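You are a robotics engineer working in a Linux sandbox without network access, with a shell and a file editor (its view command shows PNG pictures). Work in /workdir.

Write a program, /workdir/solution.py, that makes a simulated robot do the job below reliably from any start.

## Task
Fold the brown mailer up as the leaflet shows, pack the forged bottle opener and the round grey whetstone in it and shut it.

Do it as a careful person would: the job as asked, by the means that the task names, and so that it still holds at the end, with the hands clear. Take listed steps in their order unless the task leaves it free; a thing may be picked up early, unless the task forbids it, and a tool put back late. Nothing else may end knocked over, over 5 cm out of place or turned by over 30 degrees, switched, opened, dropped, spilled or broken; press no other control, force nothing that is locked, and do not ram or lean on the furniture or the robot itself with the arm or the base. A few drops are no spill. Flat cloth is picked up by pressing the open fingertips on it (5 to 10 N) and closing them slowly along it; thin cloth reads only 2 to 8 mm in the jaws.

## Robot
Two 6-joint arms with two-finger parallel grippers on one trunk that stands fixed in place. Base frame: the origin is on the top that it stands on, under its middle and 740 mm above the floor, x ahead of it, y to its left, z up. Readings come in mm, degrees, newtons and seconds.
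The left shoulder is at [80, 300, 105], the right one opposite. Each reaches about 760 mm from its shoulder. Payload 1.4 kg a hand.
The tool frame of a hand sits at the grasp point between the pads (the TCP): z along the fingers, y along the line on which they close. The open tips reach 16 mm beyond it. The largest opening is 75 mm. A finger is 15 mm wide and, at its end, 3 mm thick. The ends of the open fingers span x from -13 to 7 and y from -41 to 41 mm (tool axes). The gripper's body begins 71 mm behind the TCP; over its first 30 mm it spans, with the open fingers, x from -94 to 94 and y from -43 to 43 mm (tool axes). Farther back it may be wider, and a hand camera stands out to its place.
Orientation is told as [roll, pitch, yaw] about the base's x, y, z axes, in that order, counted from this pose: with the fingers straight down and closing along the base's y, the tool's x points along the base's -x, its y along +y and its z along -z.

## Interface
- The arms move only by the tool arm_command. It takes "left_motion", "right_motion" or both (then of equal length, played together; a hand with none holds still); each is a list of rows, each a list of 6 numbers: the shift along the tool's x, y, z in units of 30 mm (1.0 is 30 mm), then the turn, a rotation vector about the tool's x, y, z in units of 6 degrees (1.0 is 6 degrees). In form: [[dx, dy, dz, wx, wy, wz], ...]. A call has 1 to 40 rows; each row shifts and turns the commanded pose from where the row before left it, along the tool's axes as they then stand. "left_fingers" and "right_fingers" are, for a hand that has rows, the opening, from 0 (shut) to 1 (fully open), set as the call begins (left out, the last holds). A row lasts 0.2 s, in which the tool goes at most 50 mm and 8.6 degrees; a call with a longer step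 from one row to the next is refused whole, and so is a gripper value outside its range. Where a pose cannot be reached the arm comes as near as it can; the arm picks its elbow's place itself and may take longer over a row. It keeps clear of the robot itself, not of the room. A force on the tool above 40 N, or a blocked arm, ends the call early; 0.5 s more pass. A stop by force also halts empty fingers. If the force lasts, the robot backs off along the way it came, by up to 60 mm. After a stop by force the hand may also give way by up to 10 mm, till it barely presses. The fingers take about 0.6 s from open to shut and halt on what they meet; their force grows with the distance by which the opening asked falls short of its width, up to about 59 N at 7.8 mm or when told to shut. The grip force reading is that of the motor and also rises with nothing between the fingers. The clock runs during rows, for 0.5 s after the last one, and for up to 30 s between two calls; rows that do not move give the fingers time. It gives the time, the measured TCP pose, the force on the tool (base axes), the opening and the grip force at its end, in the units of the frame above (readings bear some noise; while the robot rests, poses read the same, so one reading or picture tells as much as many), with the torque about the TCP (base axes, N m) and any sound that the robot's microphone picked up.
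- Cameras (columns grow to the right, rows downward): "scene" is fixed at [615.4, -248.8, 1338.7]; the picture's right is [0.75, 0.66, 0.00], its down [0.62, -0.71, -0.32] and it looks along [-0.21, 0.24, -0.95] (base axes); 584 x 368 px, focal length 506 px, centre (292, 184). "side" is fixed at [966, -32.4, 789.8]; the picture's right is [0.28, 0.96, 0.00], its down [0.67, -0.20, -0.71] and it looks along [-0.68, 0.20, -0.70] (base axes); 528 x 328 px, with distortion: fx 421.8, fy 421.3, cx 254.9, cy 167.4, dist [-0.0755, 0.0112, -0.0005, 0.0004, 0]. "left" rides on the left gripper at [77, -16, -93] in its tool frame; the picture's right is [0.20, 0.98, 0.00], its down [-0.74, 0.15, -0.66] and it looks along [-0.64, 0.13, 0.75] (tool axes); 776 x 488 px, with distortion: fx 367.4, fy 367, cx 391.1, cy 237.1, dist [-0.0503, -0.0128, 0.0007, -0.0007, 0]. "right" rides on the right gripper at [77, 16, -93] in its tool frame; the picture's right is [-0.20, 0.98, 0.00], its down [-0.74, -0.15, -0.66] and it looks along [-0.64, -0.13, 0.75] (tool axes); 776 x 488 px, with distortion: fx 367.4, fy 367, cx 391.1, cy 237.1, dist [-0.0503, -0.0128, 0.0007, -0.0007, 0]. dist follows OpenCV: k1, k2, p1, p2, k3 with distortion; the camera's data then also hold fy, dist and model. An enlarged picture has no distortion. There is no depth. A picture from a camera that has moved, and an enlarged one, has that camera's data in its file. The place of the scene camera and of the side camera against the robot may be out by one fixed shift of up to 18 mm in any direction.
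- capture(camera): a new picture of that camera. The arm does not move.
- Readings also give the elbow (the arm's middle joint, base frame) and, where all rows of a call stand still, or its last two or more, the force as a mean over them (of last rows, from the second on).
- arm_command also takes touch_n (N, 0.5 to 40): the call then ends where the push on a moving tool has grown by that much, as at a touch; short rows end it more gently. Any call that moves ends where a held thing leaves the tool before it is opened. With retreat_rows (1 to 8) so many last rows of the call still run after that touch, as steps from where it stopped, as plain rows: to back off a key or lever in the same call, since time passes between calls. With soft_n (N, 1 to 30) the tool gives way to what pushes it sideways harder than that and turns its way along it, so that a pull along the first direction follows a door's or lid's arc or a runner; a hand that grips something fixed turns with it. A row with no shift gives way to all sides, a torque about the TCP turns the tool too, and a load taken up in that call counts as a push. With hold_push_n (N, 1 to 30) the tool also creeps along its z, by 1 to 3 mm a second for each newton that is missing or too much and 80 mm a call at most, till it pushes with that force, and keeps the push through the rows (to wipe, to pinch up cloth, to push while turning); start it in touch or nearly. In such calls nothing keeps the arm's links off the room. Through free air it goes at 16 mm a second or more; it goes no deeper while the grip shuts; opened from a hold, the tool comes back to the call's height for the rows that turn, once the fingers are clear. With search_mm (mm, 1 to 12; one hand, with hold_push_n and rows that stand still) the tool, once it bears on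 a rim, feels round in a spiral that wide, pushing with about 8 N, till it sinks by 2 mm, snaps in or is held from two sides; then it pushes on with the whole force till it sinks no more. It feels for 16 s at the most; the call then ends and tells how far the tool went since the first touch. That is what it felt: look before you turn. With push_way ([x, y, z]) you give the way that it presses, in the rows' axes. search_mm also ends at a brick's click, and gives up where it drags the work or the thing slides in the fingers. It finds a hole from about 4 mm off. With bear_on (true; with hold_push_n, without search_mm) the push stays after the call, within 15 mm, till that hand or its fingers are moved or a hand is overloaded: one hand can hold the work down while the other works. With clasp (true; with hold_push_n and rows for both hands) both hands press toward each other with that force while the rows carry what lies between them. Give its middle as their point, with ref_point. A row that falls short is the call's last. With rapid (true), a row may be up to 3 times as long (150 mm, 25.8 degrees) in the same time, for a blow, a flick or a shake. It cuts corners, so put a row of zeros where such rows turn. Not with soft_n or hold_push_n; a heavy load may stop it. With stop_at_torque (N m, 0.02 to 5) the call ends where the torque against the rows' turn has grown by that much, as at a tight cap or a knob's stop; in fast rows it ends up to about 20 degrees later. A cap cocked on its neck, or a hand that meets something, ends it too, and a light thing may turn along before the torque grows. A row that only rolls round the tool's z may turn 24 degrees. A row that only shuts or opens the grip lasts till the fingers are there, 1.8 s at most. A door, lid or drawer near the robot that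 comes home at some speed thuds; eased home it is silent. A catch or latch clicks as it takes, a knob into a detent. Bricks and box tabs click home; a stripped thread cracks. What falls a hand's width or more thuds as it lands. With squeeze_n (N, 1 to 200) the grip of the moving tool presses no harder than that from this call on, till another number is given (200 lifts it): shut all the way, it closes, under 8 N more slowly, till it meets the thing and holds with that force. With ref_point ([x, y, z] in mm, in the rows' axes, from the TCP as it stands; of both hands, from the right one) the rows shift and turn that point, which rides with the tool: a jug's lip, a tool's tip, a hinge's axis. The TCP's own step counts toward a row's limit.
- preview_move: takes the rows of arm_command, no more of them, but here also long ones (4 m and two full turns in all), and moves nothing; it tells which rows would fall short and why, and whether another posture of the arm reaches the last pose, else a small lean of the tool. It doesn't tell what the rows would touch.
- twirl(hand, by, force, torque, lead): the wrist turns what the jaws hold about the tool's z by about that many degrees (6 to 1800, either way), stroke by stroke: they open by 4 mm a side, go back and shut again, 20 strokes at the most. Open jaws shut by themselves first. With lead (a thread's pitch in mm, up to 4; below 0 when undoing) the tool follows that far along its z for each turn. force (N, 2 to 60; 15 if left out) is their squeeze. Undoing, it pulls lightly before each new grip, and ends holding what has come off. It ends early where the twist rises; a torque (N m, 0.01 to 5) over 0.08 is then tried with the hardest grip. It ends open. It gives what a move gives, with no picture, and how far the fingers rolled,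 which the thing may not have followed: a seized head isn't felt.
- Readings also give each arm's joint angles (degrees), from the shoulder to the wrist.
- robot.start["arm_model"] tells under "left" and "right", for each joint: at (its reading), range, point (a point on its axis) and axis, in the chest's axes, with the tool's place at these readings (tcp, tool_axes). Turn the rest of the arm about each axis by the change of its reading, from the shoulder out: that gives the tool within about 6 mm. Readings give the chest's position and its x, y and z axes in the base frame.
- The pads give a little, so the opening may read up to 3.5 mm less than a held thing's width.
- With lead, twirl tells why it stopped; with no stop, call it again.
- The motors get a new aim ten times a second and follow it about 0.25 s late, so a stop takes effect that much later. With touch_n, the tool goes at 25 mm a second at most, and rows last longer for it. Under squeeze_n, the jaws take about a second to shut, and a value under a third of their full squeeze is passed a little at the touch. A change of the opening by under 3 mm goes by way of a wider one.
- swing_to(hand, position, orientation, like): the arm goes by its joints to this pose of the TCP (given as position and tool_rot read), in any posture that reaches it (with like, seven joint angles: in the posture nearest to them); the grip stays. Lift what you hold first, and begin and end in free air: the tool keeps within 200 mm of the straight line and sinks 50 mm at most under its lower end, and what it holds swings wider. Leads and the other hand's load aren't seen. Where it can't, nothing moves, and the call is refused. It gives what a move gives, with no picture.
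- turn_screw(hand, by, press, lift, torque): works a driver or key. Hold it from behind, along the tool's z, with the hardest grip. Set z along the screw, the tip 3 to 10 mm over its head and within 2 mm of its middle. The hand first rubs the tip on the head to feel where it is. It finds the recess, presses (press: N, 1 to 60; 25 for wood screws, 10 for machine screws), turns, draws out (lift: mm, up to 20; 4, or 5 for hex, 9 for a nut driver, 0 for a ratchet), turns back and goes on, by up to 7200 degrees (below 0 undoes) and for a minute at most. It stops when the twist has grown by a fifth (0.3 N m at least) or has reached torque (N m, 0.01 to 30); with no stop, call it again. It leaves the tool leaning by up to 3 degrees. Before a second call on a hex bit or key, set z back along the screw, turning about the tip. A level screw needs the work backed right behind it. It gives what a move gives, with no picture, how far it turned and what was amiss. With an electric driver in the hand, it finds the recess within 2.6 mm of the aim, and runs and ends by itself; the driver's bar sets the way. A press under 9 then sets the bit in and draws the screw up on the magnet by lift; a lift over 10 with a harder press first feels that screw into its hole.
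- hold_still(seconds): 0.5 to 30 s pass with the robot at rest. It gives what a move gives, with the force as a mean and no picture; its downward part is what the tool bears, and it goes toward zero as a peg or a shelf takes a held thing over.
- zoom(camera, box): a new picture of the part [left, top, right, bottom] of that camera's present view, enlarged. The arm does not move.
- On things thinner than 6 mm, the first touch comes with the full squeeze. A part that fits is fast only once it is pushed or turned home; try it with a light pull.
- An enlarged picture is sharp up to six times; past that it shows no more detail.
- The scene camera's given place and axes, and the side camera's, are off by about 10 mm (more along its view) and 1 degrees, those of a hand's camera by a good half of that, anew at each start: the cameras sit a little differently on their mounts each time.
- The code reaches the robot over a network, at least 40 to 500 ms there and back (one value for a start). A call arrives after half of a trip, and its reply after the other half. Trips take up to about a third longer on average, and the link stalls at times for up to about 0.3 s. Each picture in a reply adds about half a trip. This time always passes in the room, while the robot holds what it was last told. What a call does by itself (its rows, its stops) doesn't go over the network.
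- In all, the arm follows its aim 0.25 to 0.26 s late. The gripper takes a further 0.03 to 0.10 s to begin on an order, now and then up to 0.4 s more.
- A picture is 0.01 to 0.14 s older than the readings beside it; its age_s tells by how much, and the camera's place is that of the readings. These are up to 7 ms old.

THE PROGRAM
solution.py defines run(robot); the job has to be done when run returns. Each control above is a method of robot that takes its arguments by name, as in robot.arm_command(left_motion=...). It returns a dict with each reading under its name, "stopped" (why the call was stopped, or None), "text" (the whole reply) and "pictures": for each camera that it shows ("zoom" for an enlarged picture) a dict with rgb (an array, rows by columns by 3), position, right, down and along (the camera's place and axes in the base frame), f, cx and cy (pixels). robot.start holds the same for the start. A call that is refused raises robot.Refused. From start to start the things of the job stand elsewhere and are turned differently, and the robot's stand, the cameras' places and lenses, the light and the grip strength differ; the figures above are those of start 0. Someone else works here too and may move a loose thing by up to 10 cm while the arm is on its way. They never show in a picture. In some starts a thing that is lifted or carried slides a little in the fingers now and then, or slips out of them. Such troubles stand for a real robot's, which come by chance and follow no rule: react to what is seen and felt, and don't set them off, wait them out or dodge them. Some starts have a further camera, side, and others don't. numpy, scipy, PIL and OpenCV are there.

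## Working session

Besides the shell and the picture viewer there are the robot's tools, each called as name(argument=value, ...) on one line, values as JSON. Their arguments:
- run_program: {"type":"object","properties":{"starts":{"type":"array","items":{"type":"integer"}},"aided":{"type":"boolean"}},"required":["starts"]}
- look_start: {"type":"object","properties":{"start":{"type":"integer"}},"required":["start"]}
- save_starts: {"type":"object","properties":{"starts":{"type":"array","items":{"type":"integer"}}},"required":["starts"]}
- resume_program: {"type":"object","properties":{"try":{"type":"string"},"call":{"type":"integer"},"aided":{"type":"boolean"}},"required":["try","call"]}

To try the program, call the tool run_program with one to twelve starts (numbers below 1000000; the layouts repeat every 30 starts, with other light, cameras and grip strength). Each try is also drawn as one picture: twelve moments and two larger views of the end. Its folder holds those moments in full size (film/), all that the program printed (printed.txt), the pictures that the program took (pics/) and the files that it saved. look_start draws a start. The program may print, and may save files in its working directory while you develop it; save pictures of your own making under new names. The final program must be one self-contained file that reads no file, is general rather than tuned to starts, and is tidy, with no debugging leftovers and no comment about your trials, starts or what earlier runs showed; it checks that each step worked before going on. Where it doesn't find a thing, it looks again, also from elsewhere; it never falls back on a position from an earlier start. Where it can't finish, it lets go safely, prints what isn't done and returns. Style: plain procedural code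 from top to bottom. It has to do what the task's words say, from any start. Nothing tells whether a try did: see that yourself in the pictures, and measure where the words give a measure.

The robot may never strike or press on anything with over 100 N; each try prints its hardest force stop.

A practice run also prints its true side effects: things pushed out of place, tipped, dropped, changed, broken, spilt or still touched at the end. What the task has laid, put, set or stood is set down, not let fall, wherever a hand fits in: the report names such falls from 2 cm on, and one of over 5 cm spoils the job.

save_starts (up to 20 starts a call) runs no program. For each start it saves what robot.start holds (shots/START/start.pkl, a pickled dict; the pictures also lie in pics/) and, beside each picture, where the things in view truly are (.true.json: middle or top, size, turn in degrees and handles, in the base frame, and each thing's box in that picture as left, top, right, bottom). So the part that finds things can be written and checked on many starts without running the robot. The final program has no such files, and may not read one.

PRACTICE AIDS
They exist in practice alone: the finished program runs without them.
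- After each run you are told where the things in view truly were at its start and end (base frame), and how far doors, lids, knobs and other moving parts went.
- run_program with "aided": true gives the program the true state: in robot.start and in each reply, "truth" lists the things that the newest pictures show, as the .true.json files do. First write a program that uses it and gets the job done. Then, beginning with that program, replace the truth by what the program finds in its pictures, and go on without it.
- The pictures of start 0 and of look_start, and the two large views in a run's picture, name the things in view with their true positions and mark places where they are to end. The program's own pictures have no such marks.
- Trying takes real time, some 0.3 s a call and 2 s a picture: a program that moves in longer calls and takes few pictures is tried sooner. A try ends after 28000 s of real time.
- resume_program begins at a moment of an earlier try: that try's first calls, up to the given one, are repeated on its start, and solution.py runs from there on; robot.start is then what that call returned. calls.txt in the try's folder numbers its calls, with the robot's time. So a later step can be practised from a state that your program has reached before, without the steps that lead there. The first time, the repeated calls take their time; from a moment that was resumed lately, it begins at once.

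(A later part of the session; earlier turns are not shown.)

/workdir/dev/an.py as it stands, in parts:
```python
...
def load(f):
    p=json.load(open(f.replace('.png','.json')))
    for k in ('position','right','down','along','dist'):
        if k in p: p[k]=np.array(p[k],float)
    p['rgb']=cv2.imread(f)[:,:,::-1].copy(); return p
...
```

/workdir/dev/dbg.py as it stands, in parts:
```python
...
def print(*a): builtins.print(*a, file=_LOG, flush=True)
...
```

```bash
cd /workdir; cat dev/sim.py dev/dbg.py dev/build.py dev/opt.py dev/logs.sh dev/e16.py; cat tmp/o3.py
```

```text
"""My own rough replica (measured sizes, guessed card law) for checking motions: sim.py [x y yaw] [fold=deg ...]"""
import sys,os,time,pickle,numpy as np,cv2,mujoco
from scipy.spatial.transform import Rotation as Ro
from scipy.spatial import ConvexHull
os.chdir('/workdir/tmp'); G={}
exec(compile(open(os.environ.get('SOL','/workdir/solution.py')).read(),'solution','exec'),G)
PANELS,NAMES,SIDE,FINGER,forward,inverse=[G[k] for k in('PANELS','NAMES','SIDE','FINGER','forward','inverse')]
sys.path.insert(0,'/workdir/dev'); import selfc; MARGIN=selfc.make(G)
R0=np.diag([-1.,1,-1]); MU=float(os.environ.get('MU',1.2)); KC=float(os.environ.get('KC',.7)); MT=float(os.environ.get('MT',.33))
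def f(v): return ' '.join('%.6g'%x for x in np.ravel(v))
def bx(x0,x1,y0,y1,z0,z1): return np.array([(x,y,z) for x in(x0,x1) for y in(y0,y1) for z in(z0,z1)],float)
def cyl(a,b,r,n=10):
    a,b=np.array(a,float),np.array(b,float); d=(b-a)/np.linalg.norm(b-a); u=np.cross(d,[.3,.5,.8]); u/=np.linalg.norm(u); v=np.cross(d,u)
    return np.array([p+r*(np.cos(t)*u+np.sin(t)*v) for p in(a,b) for t in np.arange(n)*2*np.pi/n])
GEO={}; assets=[]
def geom(name,P,col,extra=''):
    GEO[name]=(P,col); assets.append(f'<mesh name="{name}" vertex="{f(P/1000)}"/>'); return f'<geom name="{name}" type="mesh" mesh="{name}" {extra}/>'
def inert(m,p=(0,0,0),i=1e-3): return f'<inertial mass="{m}" pos="{f(p)}" diaginertia="{i} {i} {i}"/>'
def arm(h):
    s=SIDE[h]; c=(90,90,100) if s>0 else (110,90,70); E=f'contype="{2 if s>0 else 4}" conaffinity="{13 if s>0 else 11}" priority="1" friction="{MU} .005 .0001"'
    fl=np.radians([.33,.75,.5,.33,.5,.5])*[80,80,80,10,10,10]; dm=[5,5,5,1,1,1]
    J=lambda i,ax:f'<joint name="{h}{i}" axis="{f(ax)}" damping="{dm[i]}" frictionloss="{fl[i]}" armature="{.03 if i<3 else .005}" solreffriction=".004 1" solimpfriction=".99 .999 .001"/>'
    fo=252.24*np.array([-np.sin(np.radians(13.76)),0,np.cos(np.radians(13.76))]); fing=''
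    for sd in(-1,1):
        S=G['finger_points'](0,sd); gs=''.join(geom(f'{h} finger{sd} {i}',np.r_[S[i],S[i+1]],c,E) for i in range(len(S)-1))+geom(f'{h} finger{sd} root',bx(-85,10,0,sd*26,-71,-57),c,E)
        fing+=f'<body name="{h}f{sd}" gravcomp="1">{inert(.07,i=1e-4)}<joint name="{h}f{sd}" type="slide" axis="0 {sd} 0" range="0 .0375" damping="30" armature=".3" solreflimit=".004 1"/>{gs}</body>'
    hand=geom(h+' rail',bx(-94,10,-43,43,-92,-71),c,E)+geom(h+' motor',cyl((-44,0,-90),(-44,0,-195),30),c,E)+geom(h+' camera',bx(70,104,-16*s-17,-16*s+17,-122,-86),c,E)+geom(h+' stalk',cyl((-20,0,-122),(80,-16*s,-112),9,6),c,E)
    return f'''<body gravcomp="1" pos="{f([.06,.3*s,.105])}">{inert(.5)}{J(0,(0,0,-s))}{geom(h+' base',cyl((0,0,-100),(0,0,35),50),c,'contype="0" conaffinity="9"')}
<body gravcomp="1" pos=".02 0 0">{inert(1.4,(0,0,.13),.01)}{J(1,(0,1,0))}{geom(h+' upper',cyl((0,0,0),(0,0,290),40),(200,200,200),E)}
<body gravcomp="1" pos="0 0 .264">{inert(1,fo/2000,.006)}{J(2,(0,1,0))}{geom(h+' fore',cyl((-50,0,0),fo*1.1,33),(200,200,200),E)}
<body gravcomp="1" pos="{f(fo/1000)}">{inert(.45,(0,0,.05))}{J(3,(0,1,0))}{geom(h+' wrist',cyl((0,0,-20),(0,0,74),36),c,E)}{geom(h+' wrist motor',cyl((-100,0,74),(30,0,74),30),c,E)}
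<body gravcomp="1" pos="0 0 .074">{inert(.35)}{J(4,(-s,0,0))}
<body gravcomp="1">{inert(.1)}{J(5,(0,0,-s))}<body name="{h}" gravcomp="1" pos=".0441 0 .1659">{inert(.6,(-.03,0,-.1))}{hand}{fing}</body></body></body></body></body></body></body>'''
def panel(n,origin):
    par,(px,py),(dx,dy),out=PANELS[n]; o=np.array([px,py,1.5]) if par else np.array([0,0,1.5]); out=np.array(out,float)
    P=np.array([(x,y,z) for x,y in out for z in(0,3)])-o; a=ConvexHull(out).volume
    j=f'<joint name="{n}" axis="{dy} {-dx} 0" stiffness="{KC*hl(n)/1000}" damping="{.06*KC*hl(n)/1000}" armature="2e-5" frictionloss="{.13*KC*hl(n)/1000}" range="-12 140" solreffriction=".004 1" solimpfriction=".99 .999 .001" solreflimit=".004 1"/>' if par else '<freejoint name="box"/>'
    col=(215,165,110) if n[:3] in('bas','lid','out') else (225,140,90) if 'ear' in n or 'wing' in n else (195,170,120)
    return f'<body name="{n}" pos="{f((o-origin)/1000)}">{j}{geom(n,P,col,f"""mass="{a*5e-7}" contype="1" conaffinity="15" """)}'+''.join(panel(k,o) for k in NAMES if PANELS[k][0]==n)+'</body>'
def hl(n): return {'fro':190,'bac':190,'lid':175,'tuc':165,'out':105,'top':99,'inn':98,'win':92}[n[:3]] if 'ear' not in n else 53
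THINGS=[('opener',bx(-66,66,-9,9,-8.5,8.5),(50,50,50)),('stone',cyl((0,0,-8.5),(0,0,8.5),27.5,14),(170,170,170))]
body=arm('left')+arm('right')+panel('base',np.zeros(3))+''.join(f'<body name="{n}" pos="{-.3} {.2*i-.1} .009"><freejoint name="{n}"/>{geom(n,P,c,"""mass=".1" contype="1" conaffinity="15" """)}</body>' for i,(n,P,c) in enumerate(THINGS))
post=geom('post',cyl((10,0,4),(10,0,25),55),(60,60,90),'contype="8" conaffinity="7"')+geom('pole',cyl((10,0,25),(10,0,700),16),(60,60,90),'contype="8" conaffinity="7"')
act=''.join(f'<position name="{h}{i}" joint="{h}{i}" kp="{80 if i<3 else 10}"/>' for h in SIDE for i in range(6))+''.join(f'<position name="{h}f" joint="{h}f1" kp="30000" forcerange="-100 100"/>' for h in SIDE)
ex=''.join(f'<exclude body1="{a}" body2="{b}"/>' for t in'+-' for a,b in(('outer'+t,'inner'+t),('base','inner'+t)))
m=mujoco.MjModel.from_xml_string(f'''<mujoco><option timestep=".002" integrator="implicitfast" cone="elliptic" impratio="10"/><default><geom friction="{MT} .005 .0001" solref=".004 1" solimp=".95 .99 .001"/></default>
<asset>{''.join(assets)}</asset><worldbody><geom name="table" type="plane" size="2 2 .1" contype="8" conaffinity="7"/>{post}{body}</worldbody><contact>{ex}</contact>
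<equality>{''.join(f'<joint joint1="{h}f1" joint2="{h}f-1" solref=".004 1" solimp=".99 .999 .001"/>' for h in SIDE)}</equality><actuator>{act}</actuator></mujoco>''')
d=mujoco.MjData(m); QA={h:[m.joint(f'{h}{i}').qposadr[0] for i in range(6)] for h in SIDE}; HI=[m.joint(n).qposadr[0] for n in NAMES[1:]]
FACES={}
for n,(P,c) in GEO.items():
    H=ConvexHull(P); F={}
    for s_,e in zip(H.simplices,H.equations): F.setdefault(tuple(np.round(e,3)),set()).update(s_)
    FACES[n]=[(np.array(e[:3]),list(i)) for e,i in F.items()]
def render(eye,at,size=(400,280),span=420,label=''):
    eye,at=np.array(eye,float),np.array(at,float); a=at-eye; D=np.linalg.norm(a); a/=D; r=np.cross(a,[0,0,1]); r/=np.linalg.norm(r); M=np.stack([r,np.cross(a,r),a]); W,H=size; fo=W*D/span
    im=np.full((H,W,3),235,np.uint8); Z=np.zeros((H,W))
    for n,(P,c) in GEO.items():
        b=m.geom(n).bodyid[0]; R=d.xmat[b].reshape(3,3); Q=(P@R.T+d.xpos[b]*1000-eye)@M.T
        if Q[:,2].min()<50: continue
        U=Q[:,:2]/Q[:,2:]*fo+[W/2,H/2]
        for nn,i in FACES[n]:
            N=M@R@nn; k=N@Q[i[0]]
            if k>=0: continue
            x0,y0=np.maximum(U[i].min(0).astype(int)-1,0); x1,y1=np.minimum(U[i].max(0).astype(int)+2,[W,H])
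            if x1<=x0 or y1<=y0: continue
            mk=np.zeros((y1-y0,x1-x0),np.uint8); hull=cv2.convexHull(np.round((U[i]-[x0,y0])*16).astype(np.int32)); cv2.fillConvexPoly(mk,hull,1,8,4); cv2.polylines(mk,[hull],True,2,1,8,4)
            iz=np.minimum((N[0]*(np.arange(x0,x1)-W/2)[None]/fo+N[1]*(np.arange(y0,y1)-H/2)[:,None]/fo+N[2])/k,1/Q[i,2].min())
            ok=(mk>0)&(iz>Z[y0:y1,x0:x1]); Z[y0:y1,x0:x1][ok]=iz[ok]; sh=.65+.35*abs((R@nn)@[.3,.4,.87])
            im[y0:y1,x0:x1][ok]=(np.array(c[::-1])*sh*np.where(mk[ok]==2,.6,1)[:,None]).astype(np.uint8)
    cv2.putText(im,label,(4,16),0,.5,(0,0,200),1); return im
class Sim:
    class Refused(Exception): pass
    def __init__(s,box,folds={}):
        s.cmd={}; s.open={h:.0375 for h in SIDE}; s.sq={h:59 for h in SIDE}; f0=np.array([folds.get(n,0.) for n in NAMES[1:]]); s.rest=np.maximum(f0-7,0); s.shots=[]; s.latched={}; s.hits={}
        for h in SIDE:
            q=np.array([0,24.8,75,80,90,0.]); d.qpos[QA[h]]=np.radians(q-[0,0,0,0,90,0]); s.cmd[h]=forward(h,q)
            for sd in(1,-1): d.joint(f'{h}f{sd}').qpos=.0375
        s.q={h:d.qpos[QA[h]].copy() for h in SIDE}; d.qpos[HI]=np.radians(f0)
        d.joint('box').qpos=[box[0]/1000,box[1]/1000,.0015,np.cos(np.radians(box[2]/2)),0,0,np.sin(np.radians(box[2]/2))]; mujoco.mj_forward(m,d); s.start=s.reply()
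    def folds(s): return dict(zip(NAMES[1:],np.degrees(d.qpos[HI])))
    def box(s): R=d.body('base').xmat.reshape(3,3); return np.r_[d.body('base').xpos[:2]*1000,np.degrees(np.arctan2(R[1,0],R[0,0]))],np.degrees(np.arccos(min(R[2,2],1)))
    def reply(s):
        r={'time':d.time,'stopped':None,'text':'','pictures':{}}
        for h in SIDE:
            r[h+'_position']=d.body(h).xpos*1000; r[h+'_tool_rot']=Ro.from_matrix(d.body(h).xmat.reshape(3,3)@R0).as_euler('xyz',degrees=True)
            r[h+'_joint angles']=np.insert(np.degrees(d.qpos[QA[h]])+[0,0,0,0,90,0],2,0); r[h+'_width']=round(max(d.joint(h+'f1').qpos[0]*2000,0),1); r[h+'_grip_force']=0
        b,t=s.box(); F=s.folds()
        r['truth']=[{'name':'brown mailer','centre':[*b[:2],round(d.body('base').xpos[2]*1000)],'yaw':b[2],'tilt':round(t)}]+[{'name':k,'now':F[v]} for k,v in G['TN'].items()]
        return r
    def tick(s,goal):
        for h in SIDE:
            s.q[h]+=(goal[h]-s.q[h])*.12; i=m.actuator(h+'0').id; d.ctrl[i:i+6]=s.q[h]; a=m.actuator(h+'f'); c=d.ctrl[a.id] if d.time else .0375
            d.ctrl[a.id]=c+np.clip((s.open[h] or -.004)-c,-.0012,.0012); a.forcerange=[-2*s.sq[h],100]
        th=np.degrees(d.qpos[HI]); want=.62*(th-18); s.rest=np.maximum(s.rest,want-5); s.rest+=np.maximum(want-s.rest,0)*.02/1.5
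        for t in'+-':
            ii=[NAMES.index(k+t)-1 for k in('outer','top','inner')]; P=d.body('inner'+t); e=d.body('base').xmat.reshape(3,3).T@(P.xpos+P.xmat.reshape(3,3)@[float(t+'.0564'),0,0]-d.body('base').xpos)*1000
            if t not in s.latched and abs(e[0])>89 and abs(e[0])<96 and e[2]<4.5 and th[ii[2]]>40:
                s.latched[t]=ii; G['print']('   SIM click',t)
                for i in ii: m.joint(NAMES[i+1]).stiffness=5
        for ii in s.latched.values(): s.rest[ii]=90
        m.qpos_spring[HI]=np.radians(s.rest); mujoco.mj_step(m,d,10)
        for i,c in enumerate(d.contact):
            a,b=m.geom(c.geom1).name,m.geom(c.geom2).name; ra,rb=a.startswith(('left','right')),b.startswith(('left','right'))
            if ra or rb:
                if not ra: a,b=b,a
                F=np.zeros(6); mujoco.mj_contactForce(m,d,i,F)
                if F[0]>.05: k=(a,b); s.hits[k]=max(s.hits.get(k,0),F[0])
    def run(s,T):
        goal={h:np.radians(inverse(h,*s.cmd[h])[0]-[0,0,0,0,90,0]) for h in SIDE}; old=getattr(s,'goal',goal); n=int(round(T/.02))
        for i in range(n): s.tick({h:old[h]+(goal[h]-old[h])*min((i+1)/10,1) for h in SIDE})
        s.goal=goal
    def arm_command(s,**k):
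        s.hits={}; s.run(.2); worst=(99,'')
        for h in SIDE:
            if h+'_fingers' in k: s.open[h]=k[h+'_fingers']*.0375
            if 'squeeze_n' in k and h+'_motion' in k: s.sq[h]=min(k['squeeze_n'],59)
        for i in range(len(k.get('left_motion') or k['right_motion'])):
            for h in SIDE:
                if h+'_motion' in k: r=np.array(k[h+'_motion'][i]); p,R=s.cmd[h]; s.cmd[h]=(p+R@r[:3]*30,R@Ro.from_rotvec(np.radians(r[3:]*6)).as_matrix())
            s.run(.2); worst=min(worst,MARGIN(*[inverse(h,*s.cmd[h])[0] for h in SIDE]))
        if worst[0]<15: G['print']('   SIM SELF %.0f %s'%worst)
        s.run(.7 if 'squeeze_n' not in k else 2)
        bad={f'{a}/{b}':round(float(v),1) for(a,b),v in s.hits.items() if 'finger' not in a or b.startswith(('left','right','po')) or (b=='table' and a[-1]!='0') or os.environ.get('ALL')}
        if bad: G['print']('   SIM HIT',bad)
        return s.reply()
    def hold_still(s,seconds): s.run(seconds); return s.reply()
    def capture(s,camera): s.run(.2); return {'text':''}
    def shot(s,label,eye=(250,-600,450),at=(0,0,50),span=480):
        b,_=s.box(); B=G['spin']((0,0,1),b[2]); c=np.r_[b[:2],0]; s.shots.append(render(c+B@eye,c+B@at,span=span,label=str(label)))
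def look(h,loose=None,**k):
    G['call']('capture',camera=h); st=G['state']; st['belief'][:3]=S.box()[0]+rng.normal(0,NOISE,3)*[1,1,.3]; F=S.folds()
    st['folds']={**st['folds'],**{n:F[n]+rng.normal(0,NOISE*2) for n in loose or {}}}; return {'good':200,'share':.8}
if __name__=='__main__':
    a=[x for x in sys.argv[1:] if '=' not in x]; NOISE=float(os.environ.get('NOISE',0)); rng=np.random.default_rng(int(os.environ.get('SEED',0)))
    F={}
    for x in sys.argv[1:]:
        if '=' in x: k,v=x.split('='); F.update({n:float(v) for n in NAMES if n==k or n[:-1]==k.replace('_',' ') or n==k.replace('_',' ')})
    S=Sim([float(x) for x in a],F); G.update(look=look,picture=lambda c:None,find_blank=lambda *a:(S.box()[0],.8),find_mount=lambda h:True,shot=S.shot,BLOB=None,SIM=S,dump=lambda:0); t=time.time(); G['run'](S)
    print(open('log.txt').read(),'sim %.0f s, real %.0f s'%(d.time,time.time()-t))
    if S.shots:
        c=3 if len(S.shots)<=9 else 4; I=S.shots+[S.shots[0]*0]*(-len(S.shots)%c); cv2.imwrite('s.png',np.vstack([np.hstack(I[i:i+c]) for i in range(0,len(I),c)]))


# ---- development only ----
import builtins, pickle, copy, base64, zlib, time as _time
np.set_printoptions(precision=1, suppress=True, linewidth=220)
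_LOG = open('log.txt', 'w'); _D = {'n': 0, 'log': [], 'truth': {}, 'looks': 0}
def print(*a): builtins.print(*a, file=_LOG, flush=True)
def _note(r):
    for t in r.get('truth') or []: _D['truth'][t['name'].replace('brown mailer ', '')] = dict(t, n=_D['n'])
_call = call
def call(name, **a):
    r = _call(name, **a); _D['n'] += 1; _note(r)
    rem = [l for l in r['text'].split('\n') if l and not l.startswith(('time', 'left_', 'right_', 'chest', 'left joints', 'right joints'))] if name == 'arm_command' else []
    if rem: print('   REMARK', _D['n'], rem)
    _D['log'].append([_D['n'], name, {k: v for k, v in r.items() if k != 'pictures'}, snap()])
    if len(_D['log']) % 10 == 0: dump()
    return r
def snap(): return copy.deepcopy({k: v for k, v in state.items() if k != 'robot'} | {'reply': {k: v for k, v in state['reply'].items() if k not in ('pictures', 'truth', 'arm_model')}})
def dump(): pickle.dump(_D['log'], open('log.pkl', 'wb'))
TN = {'front wall': 'front', 'back wall': 'back', 'lid': 'lid', 'tuck flap': 'tuck'}
for _s, _t in (('right', '+'), ('left', '-')):
    for _a, _b in (('outer wall', 'outer'), ('wall top', 'top'), ('inner wall', 'inner'), ('front ear', 'front ear'), ('back ear', 'back ear'), ('lid wing', 'wing')):
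        TN[_s + ' ' + _a] = _b + _t
def true_folds(): return {TN[k]: t['now'] for k, t in _D['truth'].items() if k in TN}
def true_box(): b = _D['truth']['brown mailer']; return np.array([*b['centre'][:2], b['yaw']])
def say(tag='', *hands):
    out = [tag, '#%d' % _D['n'], 't%.0f' % state['reply']['time']]
    for h in hands:
        p, r = hand_pose(h); out += [h[0].upper(), p, 'z', np.round(r[:, 2], 2).tolist(), 'w', width(h), 'dq', joints_now(h) - state['goal'][h]]
    if 'brown mailer' in _D['truth']:
        b = _D['truth']['brown mailer']
        out += ['| box', true_box().astype(int), b['centre'][2], b['tilt'], ' '.join('%s%s=%.0f' % ('' if t['n'] == _D['n'] else '~', TN[k], t['now']) for k, t in _D['truth'].items() if k in TN and abs(t['now']) > 0.9)]
    print(*out)
def mark(name): _D['log'][-1][3] = snap(); print('MARK', name, _D['n']); dump()
def restore(robot, blob):
    _D['n'], s, _D['truth'] = pickle.loads(zlib.decompress(base64.b64decode(blob))); state.update(s); state['robot'] = robot
_look = look
def look(hand, *a, **k):
    fit = _look(hand, *a, **k)
    _D['log'][-1][3] = snap()
    if fit is None: print('   look', hand, _D['n'], 'FAILED'); return None
    im = fit['camera']['rgb'][:, :, ::-1].copy()
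    for u, g in zip(*fit['marks']): cv2.circle(im, (int(round(u[0] * 16)), int(round(u[1] * 16))), 18, (0, 255, 0) if g else (0, 0, 255), -1, cv2.LINE_AA, 4)
    cv2.putText(im, '%d %s' % (_D['n'], hand), (5, 24), 0, 0.8, (0, 255, 255), 2); cv2.imwrite('fit_%03d.jpg' % _D['n'], im)
    loose = (a[0] if a else k.get('loose')) or {}
    print('   look', hand, _D['n'], 'good', fit['good'], '%.2f' % fit['share'], 'chg', fit['change'][:6], 'box', state['belief'][:3], 'dq', offsets(hand), ' '.join('%s=%.0f(%.0f)' % (n, fit['folds'][n], s) for n, s in zip(loose, fit['sd'][6:])))
    return fit
def shot(*a, **k): pass
def force(h):
    q = joints_now(h); dq = state['goal'][h] + state['extra'][h] - q
    return box_frame()[1].T @ np.linalg.lstsq(np.degrees(jacobian(h, q, TIP)[:3]).T[:5] / STIFFNESS[:5, None], np.radians(dq)[:5], rcond=None)[0]
"""build.py EXPERIMENT [MARKFILE]: assembles a development solution.py"""
import sys,base64,zlib,os
parts=['model','fit','arm','see']+[p for p in('find','job','fold') if os.path.exists(f'/workdir/dev/{p}.py')]+['dbg',sys.argv[1]]
s=''.join(open(f'/workdir/dev/{p}.py').read() for p in parts)
if len(sys.argv)>2:
    import pickle
    import glob
    d=glob.glob(f'/workdir/runs/{int(sys.argv[2]):03d}_*' if sys.argv[2].isdigit() else '/workdir/runs/'+sys.argv[2])[0]; L=[l for l in pickle.load(open(d+'/log.pkl','rb')) if l[0]<=int(sys.argv[3])]
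    T={}
    for l in L:
        for t in l[2].get('truth') or []: T[t['name'].replace('brown mailer ','')]=dict(t,n=l[0])
    raw=pickle.dumps((L[-1][0],L[-1][3],T)); print(os.path.basename(d),'call',L[-1][0],L[-1][1])
    s+='\nBLOB=%r\n'%base64.b64encode(zlib.compress(raw)).decode()
else: s+='\nBLOB=None\n'
s+='''
def run(robot):
    try:
        if BLOB: restore(robot,BLOB)
        else: begin(robot); _note(robot.start)
        trial()
    except Exception:
        import traceback; print(traceback.format_exc())
    dump()
'''
open('/workdir/solution.py','w').write(s)
"""search for hand orientations (right hand; the left is its mirror)"""
exec(open('/workdir/dev/clear.py').read())
import sys; sys.path.insert(0,'/workdir/dev'); import selfc; M=selfc.make(globals())
from scipy.optimize import differential_evolution
_P={}
def pts(w):
    if w not in _P:
        H=hand_points('right',w); rng=np.random.default_rng(0); P=[];L=[]
        for k,v in H.items():
            n={'f':450,'r':350,'m':120,'c':160}[k[0]]; v=v[rng.permutation(len(v))[:n]] if k[0]!='f' else np.r_[v[v[:,2]>-20][::3],v[v[:,2]<=-20][rng.permutation((v[:,2]<=-20).sum())[:n]]]
            P.append(v); L+=[k]*len(v)
        _P[w]=np.vstack(P),np.array(L)
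    return _P[w]
def qof(hand,place,A,point=TIP):
    c,F=box_frame(); return inverse(hand,c+F@(place-A@point),F@A)
def rate(st,A,other=None,why=False):
    P,L=pts(st.get('w',0)); point=st.get('point',TIP); Q=(P-point)@A.T+st['at']; s=16-P[:,2]; need=1+.11*s; ok=s>=st.get('skip',12); out={}
    if 'T' not in st: st['T']=panel_frames(st['folds'])
    T,S=st['T']; i=np.argmin((Q[:,2]/need)[ok]); out[L[ok][i]+'/table']=(Q[:,2]/need)[ok][i]; hits=0
    for j,n in enumerate(NAMES):
        if n in st.get('free',()): continue
        q=(Q-S[j])@T[j]; m=ok&(abs(q[:,2]-1.5)<1.5+2*need)&inside(n,q[:,:2],30)
        if n in st.get('pads',()): m&=np.char.str_len(L)!=3; m|=ok&(L=='cam')&(abs(q[:,2]-1.5)<30)
        if m.any():
            r=pdist(n,q[m])/need[m]; i=r.argmin(); hits+=(r<.5).sum(); out[L[m][i]+'/'+n]=r[i]
    q,room=qof('right',st['at'],A,point); out['reach']=room/6; m=M(np.array(ALOFT,float) if other is None else other,q); out['self '+m[1]]=m[0]/12
    if why: return ' '.join('%s=%.1f'%kv for kv in sorted(out.items(),key=lambda t:t[1])[:3])
    v=np.minimum(list(out.values()),2); return v.min()-.003*hits+.03*(v-2).sum()
def search(stations,other=None,vary=False,bounds=((-20,62),(-45,30),(-90,150)),iters=18):
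    ts=np.linspace(0,1,len(stations))
    def ori(x,t): return posed(1,*(x[:3]+t*(x[3:]-x[:3]) if vary else x))
    f=lambda x:-min(rate(st,ori(x,t),other) for st,t in zip(stations,ts))+(1e-3*abs(x[3:]-x[:3]).sum() if vary else 0)
    r=differential_evolution(f,list(bounds)*(2 if vary else 1),popsize=10,maxiter=iters,seed=1,polish=False,tol=0); print('best %.2f'%-r.fun,r.x.round())
    for st,t in zip(stations,ts): print('   ',st['at'],rate(st,ori(r.x,t),other,True))
    return r.x
def mirror_q(at,A,point=TIP): return qof('right',np.array(at,float),A,point)[0]
def face(name,folds,x,y,off=3): state['folds']={}; return on_panel(name,folds,x,y,off)[0]
#!/bin/bash
# logs.sh [PATTERN]: logs of the newest run number
n=$(ls /workdir/runs | tail -1 | cut -c1-3); for d in /workdir/runs/${n}_*; do echo "== $(basename $d)"; grep -E "${1:-.}" $d/log.txt | cut -c1-${W:-230}; done; date +%T
def trial():
    if not BLOB:
        state['belief'][:3]=true_box(); state['spread'][:3,:3]=np.diag([3,3,1])**2
        rise(); place_mailer(); mark('placed')
    swing({'left':[ALOFT]})
    prise(); mark('prised')
exec(open('/workdir/dev/opt.py').read())
def crank(back,roll,x,out,depth=22):
    c=np.array([x,52.5,0])+spin(-X,back)@[0,-105,0]; R=spin(-X,roll)
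    return c+R@[0,0,58.6-depth],R@posed(1,out,0,0)
for bench in((230,4,-90),(230,4,-105),(230,30,-110),(215,40,-120)):
  state['belief'][:3]=bench
  for x,out in((70,15),(70,30),(20,30),(70,42)):
    o=[]
    for back in(0,120,130,140):
        ok=[r for r in range(-20,80,2) if qof('right',*crank(back,r,x,out))[1]>2]
        o.append('%d:%s'%(back,(ok[0],ok[-1]) if ok else None))
    p,A=crank(0,-6,x,out); print(bench,x,out,*o,'self %.0f %s'%M(np.array(ALOFT,float),qof('right',p,A)[0]))
```

```bash
cd /workdir; cat dev/fit.py dev/find.py dev/clear.py dev/selfc.py; ls runs | tail -12; ls runs/030_start26 runs/030_start26/film
```

```text
EDGES = edge_samples(4.0)


def hidden(eye, points, own, turns, shifts):
    """Which points (box frame) lie behind some panel other than their own."""
    out = np.zeros(len(points), bool)
    for i, name in enumerate(NAMES):
        e, p = (eye - shifts[i]) @ turns[i], (points - shifts[i]) @ turns[i]
        t = (CARD / 2 - e[2]) / np.where(np.abs(p[:, 2] - e[2]) < 1e-6, 1e-6, p[:, 2] - e[2])
        hit = e[:2] + t[:, None] * (p[:, :2] - e[:2])
        out |= (own != i) & (t > 0) & (t < 1) & inside(name, hit, 0.5) & (np.abs(p[:, 2] - CARD / 2) > 1.6)
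    return out


def fit_view(pic, folds, loose, turn_sd, shift_sd, about, reaches=(40, 24, 12, 6, 4, 3), block=None):
    """Fits a camera (given in the box's frame) and the loose folds {name: spread} to the edges in a picture."""
    panel, xy, normal, beyond = EDGES
    colour = tint(cv2.GaussianBlur(pic["rgb"], (0, 0), 0.8))
    height, width = colour.shape[:2]
    keys = list(loose)
    spread = np.concatenate([np.broadcast_to(turn_sd, 3), np.broadcast_to(shift_sd, 3), [loose[k] for k in keys]])
    x = np.zeros(len(spread))

    def state(x):
        turn = Rotation.from_rotvec(np.radians(x[:3])).as_matrix()
        return moved(pic, turn, x[3:6], about), {**folds, **{k: folds.get(k, 0) + d for k, d in zip(keys, x[6:])}}

    def place(x, flat, index):
        cam, f = state(x)
        turns, shifts = panel_frames(f)
        return project(cam, np.einsum("nij,nj->ni", turns[index], flat) + shifts[index])

    brown = None
    for reach in reaches:
        cam, f = state(x)
        turns, shifts = panel_frames(f)
        eyes = np.einsum("nji,nj->ni", turns, cam["position"] - shifts)
        face = np.where(eyes[:, 2] > CARD / 2, CARD, 0.0)
        flat = np.c_[xy, face[panel]]
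        uv, depth = place(x, flat, panel)
        along = place(x, flat + np.c_[-normal[:, 1], normal[:, 0], 0 * depth], panel)[0] - uv
        inward = place(x, flat - np.c_[normal, 0 * depth], panel)[0] - uv
        across = np.stack([along[:, 1], -along[:, 0]], 1) / (np.linalg.norm(along, axis=1)[:, None] + 1e-9)
        across *= -np.sign(np.sum(across * inward, 1))[:, None]
        scale = -np.sum(across * inward, 1)
        points = np.einsum("nij,nj->ni", turns[panel], flat) + shifts[panel]
        ok = (depth > 30) & (uv[:, 0] > 3) & (uv[:, 0] < width - 4) & (uv[:, 1] > 3) & (uv[:, 1] < height - 4)
        ok &= ~hidden(cam["position"], points, panel, turns, shifts) & (scale > 0.12 * pic["f"] / np.maximum(depth, 1))
        if block is not None:
            ok &= sample(block, uv[None])[0] == 0
        if ok.sum() < 12:
            return None
        index, flat, uv, across, scale, crease = panel[ok], flat[ok], uv[ok], across[ok], scale[ok], beyond[ok]
        steps = np.arange(-reach - 8, reach + 8.1, 1.0)
        line = sample(colour, uv[:, None] + across[:, None] * steps[None, :, None])
        if brown is None or reach < 20:
            within = sample(colour, (uv - across * np.minimum(8 * scale, 25)[:, None])[None])[0]
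            warm = within[within[:, 1] > 0.02]
            if len(warm) < 8:
                return None
            warm = warm[warm[:, 1] + warm[:, 2] >= np.percentile(warm[:, 1] + warm[:, 2], 40)]
            brown = np.median(warm, 0)
        like = np.clip(1.3 - np.hypot((line[..., 1] - brown[1]) / 0.16, (line[..., 2] - brown[2]) / 0.22), 0, 1)
        like *= np.clip((line[..., 0] - brown[0] + 1.3) / 0.4, 0, 1)
        n = 2 * reach + 1

        def mean(a, lo, hi):
            return np.mean([a[:, 8 + k:8 + k + n] for k in range(lo, hi + 1)], 0)

        wide = 7 if reach > 15 else 3
        card_in, card_out = mean(like, -wide, -1), mean(like, 1, wide)
        jump = mean(line, 1, 1) - mean(line, -1, -1)
        sharp = np.sqrt(jump[..., 0] ** 2 + 2 * jump[..., 1] ** 2 + 2 * jump[..., 2] ** 2)
        valley = np.minimum(mean(line[..., 0], -8, -5), mean(line[..., 0], 5, 8)) - mean(line[..., 0], -1, 1)
        bent = np.array([j >= 0 and abs(f.get(NAMES[j], 0)) > 20 for j in crease])
        cut = np.clip(card_in - card_out, 0, 1) if reach > 15 else np.minimum(sharp * 4, 1 + sharp / 4) * card_in
        score = np.where((crease < 0)[:, None], cut,
                         np.where(bent[:, None], np.minimum(sharp * 6, 1 + sharp / 4), np.clip(valley * 12, 0, 2)) * card_in * card_out)
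        offsets = steps[8:8 + n]
        best = np.argmax(score * np.exp(-0.5 * (offsets / reach) ** 2), 1)
        rows = np.arange(len(best))
        a, b, c = (score[rows, np.clip(best + k, 0, n - 1)] for k in (-1, 0, 1))
        found = offsets[best] + np.clip(0.5 * (a - c) / np.minimum(a - 2 * b + c, -1e-6), -0.5, 0.5)
        weight = np.clip((b - 0.2) / 0.5, 0, 1) * (best > 0) * (best < n - 1) * np.where(crease < 0, 1.0, 0.4)
        target = uv + across * found[:, None]
        for tight in (0.6, 0.35, 0.25):
            now = place(x, flat, index)[0]
            miss = np.sum((target - now) * across, 1)
            slope = np.stack([np.sum((place(x + 0.05 * e, flat, index)[0] - now) * across, 1) / 0.05 for e in np.eye(len(x))], 1)
            noise = max(tight * reach, 1.0)
            w = weight / (1 + (miss / noise) ** 2) ** 2 / (2.5 * noise) ** 2
            info = slope.T @ (slope * w[:, None]) + np.diag(1 / spread ** 2)
            x += np.linalg.solve(info, slope.T @ (w * miss) - x / spread ** 2)
    cam, f = state(x)
    good = (np.abs(miss) < 1.5) & (weight > 0.2)
    return {"camera": cam, "folds": f, "change": x, "cover": np.linalg.inv(info), "sd": np.sqrt(np.diag(np.linalg.inv(info))), "good": int(good.sum()),
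            "share": good.mean(), "seen": np.bincount(index, minlength=len(NAMES)),
            "hits": np.bincount(index[good], minlength=len(NAMES)), "marks": (now, good)}


CARD_TINT = np.array([0.12, 0.17])


def robot_mask(pic, skip=None):
    """Where the robot stands in a picture."""
    limbs = [([10, 0, 0], [10, 0, 50], 55), ([10, 0, 0], [10, 0, 1000], 25)]
    for hand, s in SIDE.items():
        place, axes = forward(hand, joints_now(hand))
        foot, elbow, wrist = np.array([60, 300 * s, 0]), state["reply"][hand + "_elbow"], place - axes @ TOOL
        limbs += [(foot - [0, 70, 0], foot + [0, 70, 0], 45), (foot, foot + 130 * UP, 55), (foot + 105 * UP, elbow, 45)]
        if hand != skip:
            limbs += [(elbow, wrist, 55), (wrist, place - 80 * axes[:, 2], 75), (wrist, place, 45), (wrist, place + axes @ [87, 0, -105], 25)]
    mask = np.zeros(pic["rgb"].shape[:2], np.uint8)
    for a, b, radius in limbs:
        for (u, v), depth in zip(*project(pic, np.linspace(a, b, 24))):
            if depth > 100 and max(abs(u), abs(v)) < 3000:
                cv2.circle(mask, (int(u), int(v)), int(pic["f"] * radius / depth), 1, -1)
    return mask


def picture(camera):
    """A new picture with its camera in the base frame, and with a mask of the robot."""
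    if camera not in SIDE:
        pic = call("capture", camera=camera)["pictures"][camera]
        return {**pic, "mask": robot_mask(pic)}
    pic = tool_view(camera)
    place, axes = forward(camera, joints_now(camera) + offsets(camera))
    pic = {**moved(pic, axes, place, np.zeros(3)), "mask": finger_mask(pic, width(camera))}
    pic["mask"] |= robot_mask(pic, camera)
    return pic


def from_above(pic, centre, half, cell, height):
    """A picture laid out on a level plane round a place: its tints, and where they are valid."""
    steps = np.arange(-int(half / cell), int(half / cell) + 1) * cell
    x, y = np.meshgrid(centre[0] + steps, centre[1] + steps)
    points = np.stack([x, y, np.full(x.shape, height)], -1)
    uv, depth = project(pic, points)
    rows, columns = pic["mask"].shape
    valid = (depth > 30) & (uv[..., 0] > 1) & (uv[..., 0] < columns - 2) & (uv[..., 1] > 1) & (uv[..., 1] < rows - 2)
    valid &= np.linalg.norm(points - pic["position"], axis=-1) < 4 * pic["position"][2]
    uv = np.clip(uv, -10, 2000)
    return sample(tint(cv2.GaussianBlur(pic["rgb"], (0, 0), 0.7)), uv), valid & (sample(pic["mask"], uv) == 0)


def best_match(evidence, shape, centre, cell, yaws):
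    """The place, turn and score at which a stencil fits a map of evidence best."""
    middle, best = (len(shape) - 1) / 2, (-np.inf, None)
    for yaw in yaws:
        stencil = cv2.warpAffine(shape, cv2.getRotationMatrix2D((middle, middle), -float(yaw), 1), shape.shape)
        scores = cv2.matchTemplate(evidence.astype(np.float32), stencil, cv2.TM_CCORR)
        _, score, _, at = cv2.minMaxLoc(scores)
        if score > best[0]:
            best = score, np.r_[centre[:2] + (np.array(at) - (len(scores) - 1) / 2) * cell, yaw]
    return best[1], best[0] / np.abs(shape).sum()


def find_blank(pic, centre, reach, yaws):
    """The flat mailer's place and turn near a place, from its colour against the table, and how well it fits."""
    cell, half = 5.0, 300
    steps = np.arange(-half, half + 1, cell)
    grid = np.stack(np.meshgrid(steps, steps), -1)
    card = np.any([inside(name, grid, 1.0) for name in NAMES], 0).astype(np.uint8)
    shape = card * np.where(cv2.erode(card, np.ones((13, 13))), 0.3, 1.0) - (cv2.dilate(card, np.ones((13, 13))) - card)
    colour, valid = from_above(pic, centre, half + reach, cell, CARD)
    if valid.sum() < 300:
        return None, 0.0
    bright = valid & (colour[..., 0] > np.percentile(colour[valid, 0], 85) - 0.45)
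    counts = np.histogram2d(*colour[bright, 1:].T, bins=100, range=[[-0.3, 0.7]] * 2)[0]
    counts, (da, db) = cv2.GaussianBlur(counts, (0, 0), 2), np.round(CARD_TINT * 100).astype(int)
    pairs = counts[:-da, :-db] * counts[da:, db:]
    brown = np.array(np.unravel_index(pairs.argmax(), pairs.shape)) / 100 - 0.295 + CARD_TINT
    like = np.clip(3 - np.linalg.norm(colour[..., 1:] - brown, axis=-1) / 0.036, -1, 1)
    like[colour[..., 0] < np.median(colour[bright, 0]) - 0.8] = -0.3
    return best_match(like * valid, shape.astype(np.float32), np.array(centre, float), cell, yaws)
"""clearance between the hand and the panels"""
exec(''.join(open(f'/workdir/dev/{p}.py').read() for p in('model','fit','arm','see','job')))
np.set_printoptions(precision=1,suppress=True,linewidth=220)
state['folds']={}; state['belief']=np.r_[BENCH,np.zeros(12)]
def _box(x0,x1,y0,y1,z0,z1,d=5):
    g=np.stack(np.meshgrid(*[np.linspace(a,b,max(int((b-a)/d)+1,2)) for a,b in((x0,x1),(y0,y1),(z0,z1))]),-1).reshape(-1,3)
    return g[np.any(np.isclose(g,[x0,y0,z0])|np.isclose(g,[x1,y1,z1]),1)]
_C={}
def hand_points(hand,w):
    if (hand,w) in _C: return _C[hand,w]
    F=np.array(FINGER+[(-71,-85,10,0,26)],float); P={}; s=SIDE[hand]
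    for sd in(-1,1):
        pts=[]
        for z in np.r_[np.arange(16,-20,-2.),np.arange(-20,-72,-4.)]:
            x0,x1,y0,y1=[np.interp(-z,-F[:,0],F[:,k]) for k in(1,2,3,4)]; q=_box(x0,x1,y0,y1,z,z,2.5 if z>-20 else 4); q=np.unique(q,axis=0)
            q=q[np.isclose(q[:,0],x0)|np.isclose(q[:,0],x1)|np.isclose(q[:,1],y0)|np.isclose(q[:,1],y1)]; q[:,1]=sd*(q[:,1]+w/2); pts.append(q)
        P['f%+d'%sd]=np.vstack(pts)
    P['rail']=_box(-94,10,-43,43,-92,-71); P['motor']=_box(-72,-16,-28,28,-195,-92,7); P['cam']=np.r_[_box(70,104,-16*s-17,-16*s+17,-122,-86),_box(-20,70,-8*s-10,-8*s+10,-126,-108,7)]
    _C[hand,w]=P; return P
def pdist(name,q):
    a=np.array(PANELS[name][3],float); e=np.roll(a,-1,0)-a; d=q[:,None,:2]-a; t=np.clip(np.sum(d*e,-1)/np.sum(e*e,1),0,1)
    r=np.linalg.norm(d-t[...,None]*e,axis=-1).min(1)*~inside(name,q[:,:2]); return np.hypot(r,np.maximum(abs(q[:,2]-1.5)-1.5,0))
def clearance(hand,wp,w,folds,names=NAMES,far=12):
    place,axes,point,_=wp; T,S=panel_frames(folds); out={}
    for k,P in hand_points(hand,w).items():
        Q=(P-point)@axes.T+place
        if Q[:,2].min()<far: out[k,'table']=Q[:,2].min()
        for n in names:
            i=NAMES.index(n); q=(Q-S[i])@T[i]; q=q[abs(q[:,2]-1.5)<far]
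            if len(q):
                d=pdist(n,q).min()
                if d<far: out[k,n]=d
    return out
def show(c): return ' '.join('%s/%s=%.0f'%(*k,v) for k,v in sorted(c.items(),key=lambda t:t[1]))
"""margin to the controller's own-body check, from a capsule fit to previews"""
import pickle,numpy as np
def make(G):
    about,SIDE,UPPER,FORE,WRIST,TOOL,FB=[G[k] for k in('about','SIDE','UPPER','FORE','WRIST','TOOL','FORE_BEND')]
    x=pickle.load(open('/workdir/tmp/caps.pkl','rb')); N='base plate link1 upper fore wrist wmotor motor railA railB fingA fingB cam stalk post pole'.split(); Lk=[0,0,1,2,3,4,4,6,6,6,6,6,6,6,-1,-1]
    hand=N[5:14]; mov=N[4:14]
    PB=[((h,a),(h,b)) for h in SIDE for a in hand for b in N[:4]]+[((h,a),(h,b)) for h in SIDE for a in mov for b in N[14:]]+[(('right',a),('left',b)) for a in mov for b in mov]
    ix=lambda k:N.index(k[1])+(16 if k[0]=='right' else 0); I=np.array([[ix(a),ix(b)] for a,b in PB]); r=np.r_[x[:,6],x[:,6]]
    def ends(hand,q):
        s,q=SIDE[hand],np.radians(q); a,b,c=q[1],q[1]+q[2]-FB,q[1]+q[2]+q[3]; sw=about(2,-s*q[0]); o=np.array([60,300*s,105.]); sh=o+sw@[20,0,0]
        Ra,Rb,Rc=sw@about(1,a),sw@about(1,b),sw@about(1,c); el=sh+Ra[:,2]*UPPER; w1=el+Rb[:,2]*FORE; w2=w1+Rc[:,2]*WRIST; Ry=Rc@about(0,-s*(q[4]-np.pi/2)); Rt=Ry@about(2,-s*q[5]); M=np.diag([1,-s,1.])
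        F=[(o,M),(o,sw@M),(sh,Ra@M),(w1,Rb@M),(w2,Rc@M),(w2,Ry@M),(w2+Rt@TOOL,Rt@M),(np.zeros(3),M)]
        return np.array([[F[l][0]+F[l][1]@p[k:k+3] for k in(0,3)] for l,p in zip(Lk,x)])
    def margin(ql,qr):
        E=np.r_[ends('left',ql),ends('right',qr)]; a,b,c,d=E[I[:,0],0],E[I[:,0],1],E[I[:,1],0],E[I[:,1],1]
        u,v,w=b-a,d-c,a-c; A,B,C,D,Ee=[np.sum(p*q,-1) for p,q in((u,u),(u,v),(v,v),(u,w),(v,w))]
        s=np.clip((B*Ee-C*D)/(A*C-B*B+1e-9),0,1); t=np.clip((B*s+Ee)/(C+1e-9),0,1); s=np.clip((B*t-D)/(A+1e-9),0,1)
        m=np.linalg.norm(w+s[:,None]*u-t[:,None]*v,axis=-1)-r[I[:,0]]-r[I[:,1]]; i=m.argmin()
        return m[i],'%s %s/%s %s'%(*PB[i][0],*PB[i][1])
    return margin
027_start26
027_start28
028_start26
028_start28
029_start17
029_start21
029_start26
029_start28
030_start17
030_start26
030_start28
030_start3
runs/030_start26:
calls.txt
film
film.png
fit_006.jpg
fit_013.jpg
fit_016.jpg
fit_017.jpg
fit_024.jpg
fit_026.jpg
fit_027.jpg
fit_033.jpg
fit_035.jpg
fit_036.jpg
fit_042.jpg
fit_044.jpg
fit_045.jpg
fit_051.jpg
fit_053.jpg
fit_054.jpg
fit_060.jpg
fit_063.jpg
fit_065.jpg
fit_075.jpg
fit_077.jpg
fit_087.jpg
fit_089.jpg
fit_099.jpg
log.pkl
log.txt
pics
printed.txt
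solution.py

runs/030_start26/film:
00_0s.png
01_11s.png
02_17s.png
03_31s.png
04_41s.png
05_51s.png
06_60s.png
07_68s.png
08_83s.png
09_100s.png
10_113s.png
11_122s.png
```

View /workdir/runs/030_start26/film.png

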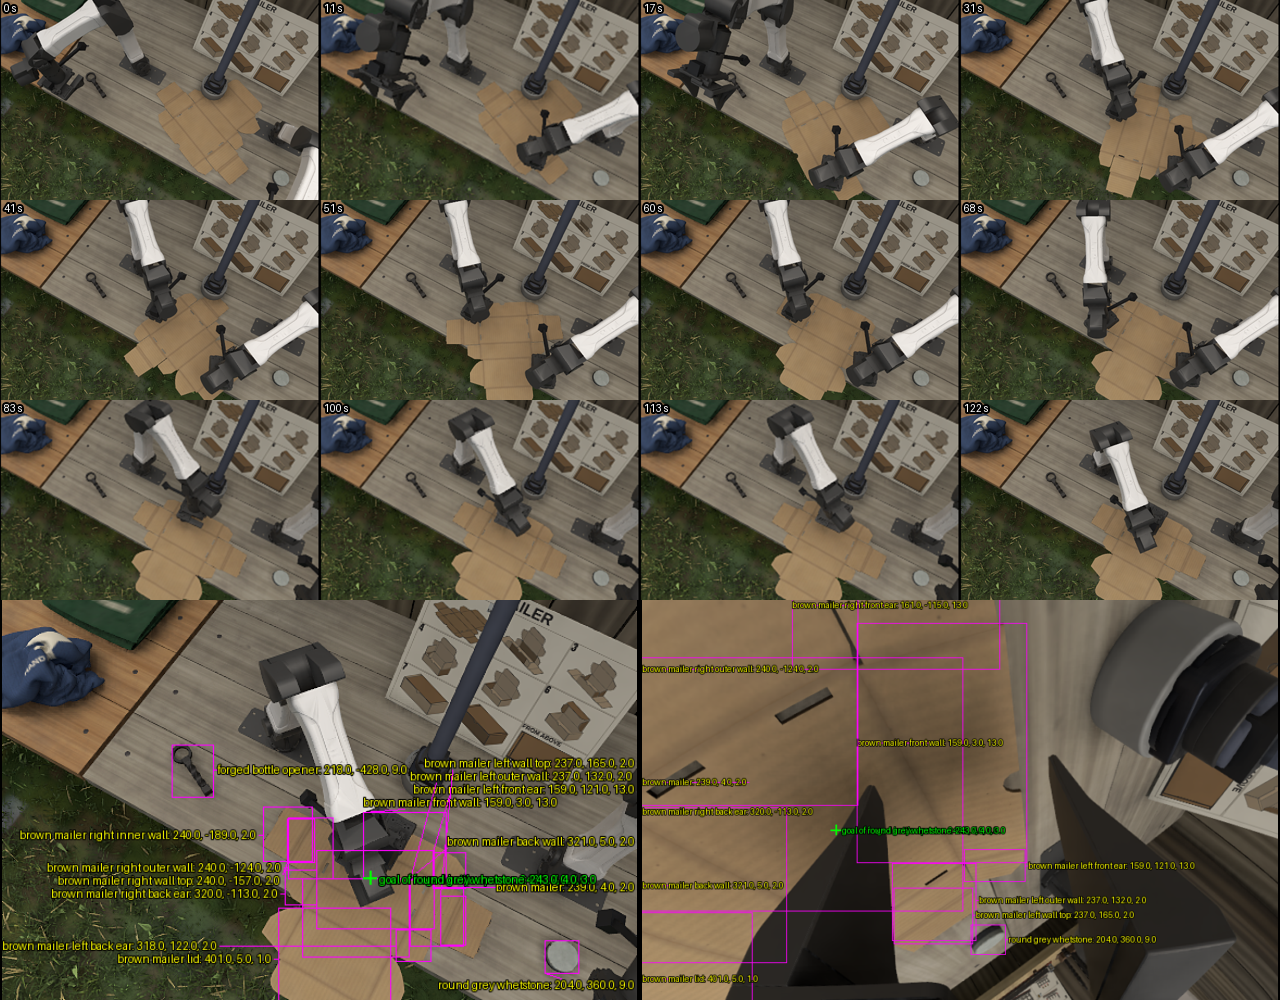

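```bash
cd /workdir; ls tmp/*.png | head -50; python3 - <<'E'
import pickle
L=pickle.load(open('runs/030_start26/log.pkl','rb'))
for t in L[-1][2]['truth']: print(t)
E
```

```text
tmp/b.png
tmp/blank_raw.png
tmp/lay.png
tmp/m0.png
tmp/m1.png
tmp/m2.png
tmp/m3.png
tmp/s.png
tmp/t0.png
tmp/t1.png
tmp/z.png
{'name': 'brown mailer', 'centre': [239.0, 4.0, 2.0], 'size': [196.0, 105.0, 3.0], 'yaw': -89.0, 'tilt': 0, 'foot_top_z': [0.0, 3.0]}
{'name': 'forged bottle opener', 'centre': [218.0, -428.0, 9.0], 'size': [133.0, 42.0, 17.0], 'yaw': -115.0, 'tilt': 0, 'foot_top_z': [0.0, 17.0]}
{'name': 'brown mailer inside', 'top': [243.0, 4.0, 3.0], 'size': [152.0, 78.0], 'yaw': -89.0}
{'name': 'round grey whetstone', 'centre': [204.0, 360.0, 9.0], 'size': [55.0, 55.0, 17.0], 'yaw': 132.0, 'tilt': 0, 'foot_top_z': [0.0, 17.0]}
{'name': 'brown mailer front wall', 'centre': [159.0, 3.0, 13.0], 'moves': 'turns', 'axis': [-0.01, 1.0, 0.0], 'pivot': [186.0, 3.0, 2.0], 'now': 23.1, 'shut_open': [90.0, 0.0]}
{'name': 'brown mailer right front ear', 'centre': [161.0, -115.0, 13.0], 'handles': [[165.0, -132.0, 11.0]], 'moves': 'turns', 'axis': [-0.92, -0.01, 0.39], 'pivot': [159.0, -92.0, 13.0], 'now': 0.2, 'shut_open': [90.0, 0.0]}
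{'name': 'brown mailer right outer wall', 'centre': [240.0, -124.0, 2.0], 'moves': 'turns', 'axis': [-1.0, -0.01, 0.0], 'pivot': [239.0, -94.0, 2.0], 'now': 0.0, 'shut_open': [90.0, 0.0]}
{'name': 'brown mailer right wall top', 'centre': [240.0, -157.0, 2.0], 'moves': 'turns', 'axis': [-1.0, -0.01, 0.0], 'pivot': [240.0, -153.0, 2.0], 'now': 0.6, 'shut_open': [90.0, 0.0]}
{'name': 'brown mailer back wall', 'centre': [321.0, 5.0, 2.0], 'moves': 'turns', 'axis': [0.01, -1.0, 0.0], 'pivot': [291.0, 4.0, 2.0], 'now': -0.1, 'shut_open': [90.0, 0.0]}
{'name': 'brown mailer right inner wall', 'centre': [240.0, -189.0, 2.0], 'handles': [[240.0, -211.0, 2.0]], 'moves': 'turns', 'axis': [-1.0, -0.01, 0.0], 'pivot': [240.0, -160.0, 2.0], 'now': 0.1, 'shut_open': [90.0, 0.0]}
{'name': 'brown mailer right back ear', 'centre': [320.0, -113.0, 2.0], 'handles': [[317.0, -131.0, 2.0]], 'moves': 'turns', 'axis': [-1.0, -0.01, 0.0], 'pivot': [322.0, -90.0, 2.0], 'now': 0.3, 'shut_open': [90.0, 0.0]}
{'name': 'brown mailer left front ear', 'centre': [159.0, 121.0, 13.0], 'handles': [[163.0, 139.0, 11.0]], 'moves': 'turns', 'axis': [0.92, 0.01, -0.39], 'pivot': [157.0, 98.0, 13.0], 'now': 0.4, 'shut_open': [90.0, 0.0]}
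{'name': 'brown mailer left outer wall', 'centre': [237.0, 132.0, 2.0], 'moves': 'turns', 'axis': [1.0, 0.01, 0.0], 'pivot': [238.0, 102.0, 2.0], 'now': -0.0, 'shut_open': [90.0, 0.0]}
{'name': 'brown mailer left back ear', 'centre': [318.0, 122.0, 2.0], 'handles': [[314.0, 140.0, 2.0]], 'moves': 'turns', 'axis': [1.0, 0.01, 0.0], 'pivot': [320.0, 99.0, 2.0], 'now': 0.1, 'shut_open': [90.0, 0.0]}
{'name': 'brown mailer left wall top', 'centre': [237.0, 165.0, 2.0], 'moves': 'turns', 'axis': [1.0, 0.01, 0.0], 'pivot': [237.0, 161.0, 2.0], 'now': 0.3, 'shut_open': [90.0, 0.0]}
{'name': 'brown mailer lid', 'centre': [401.0, 5.0, 1.0], 'moves': 'turns', 'axis': [0.01, -1.0, 0.0], 'pivot': [350.0, 5.0, 2.0], 'now': -0.6, 'shut_open': [90.0, 0.0]}
```

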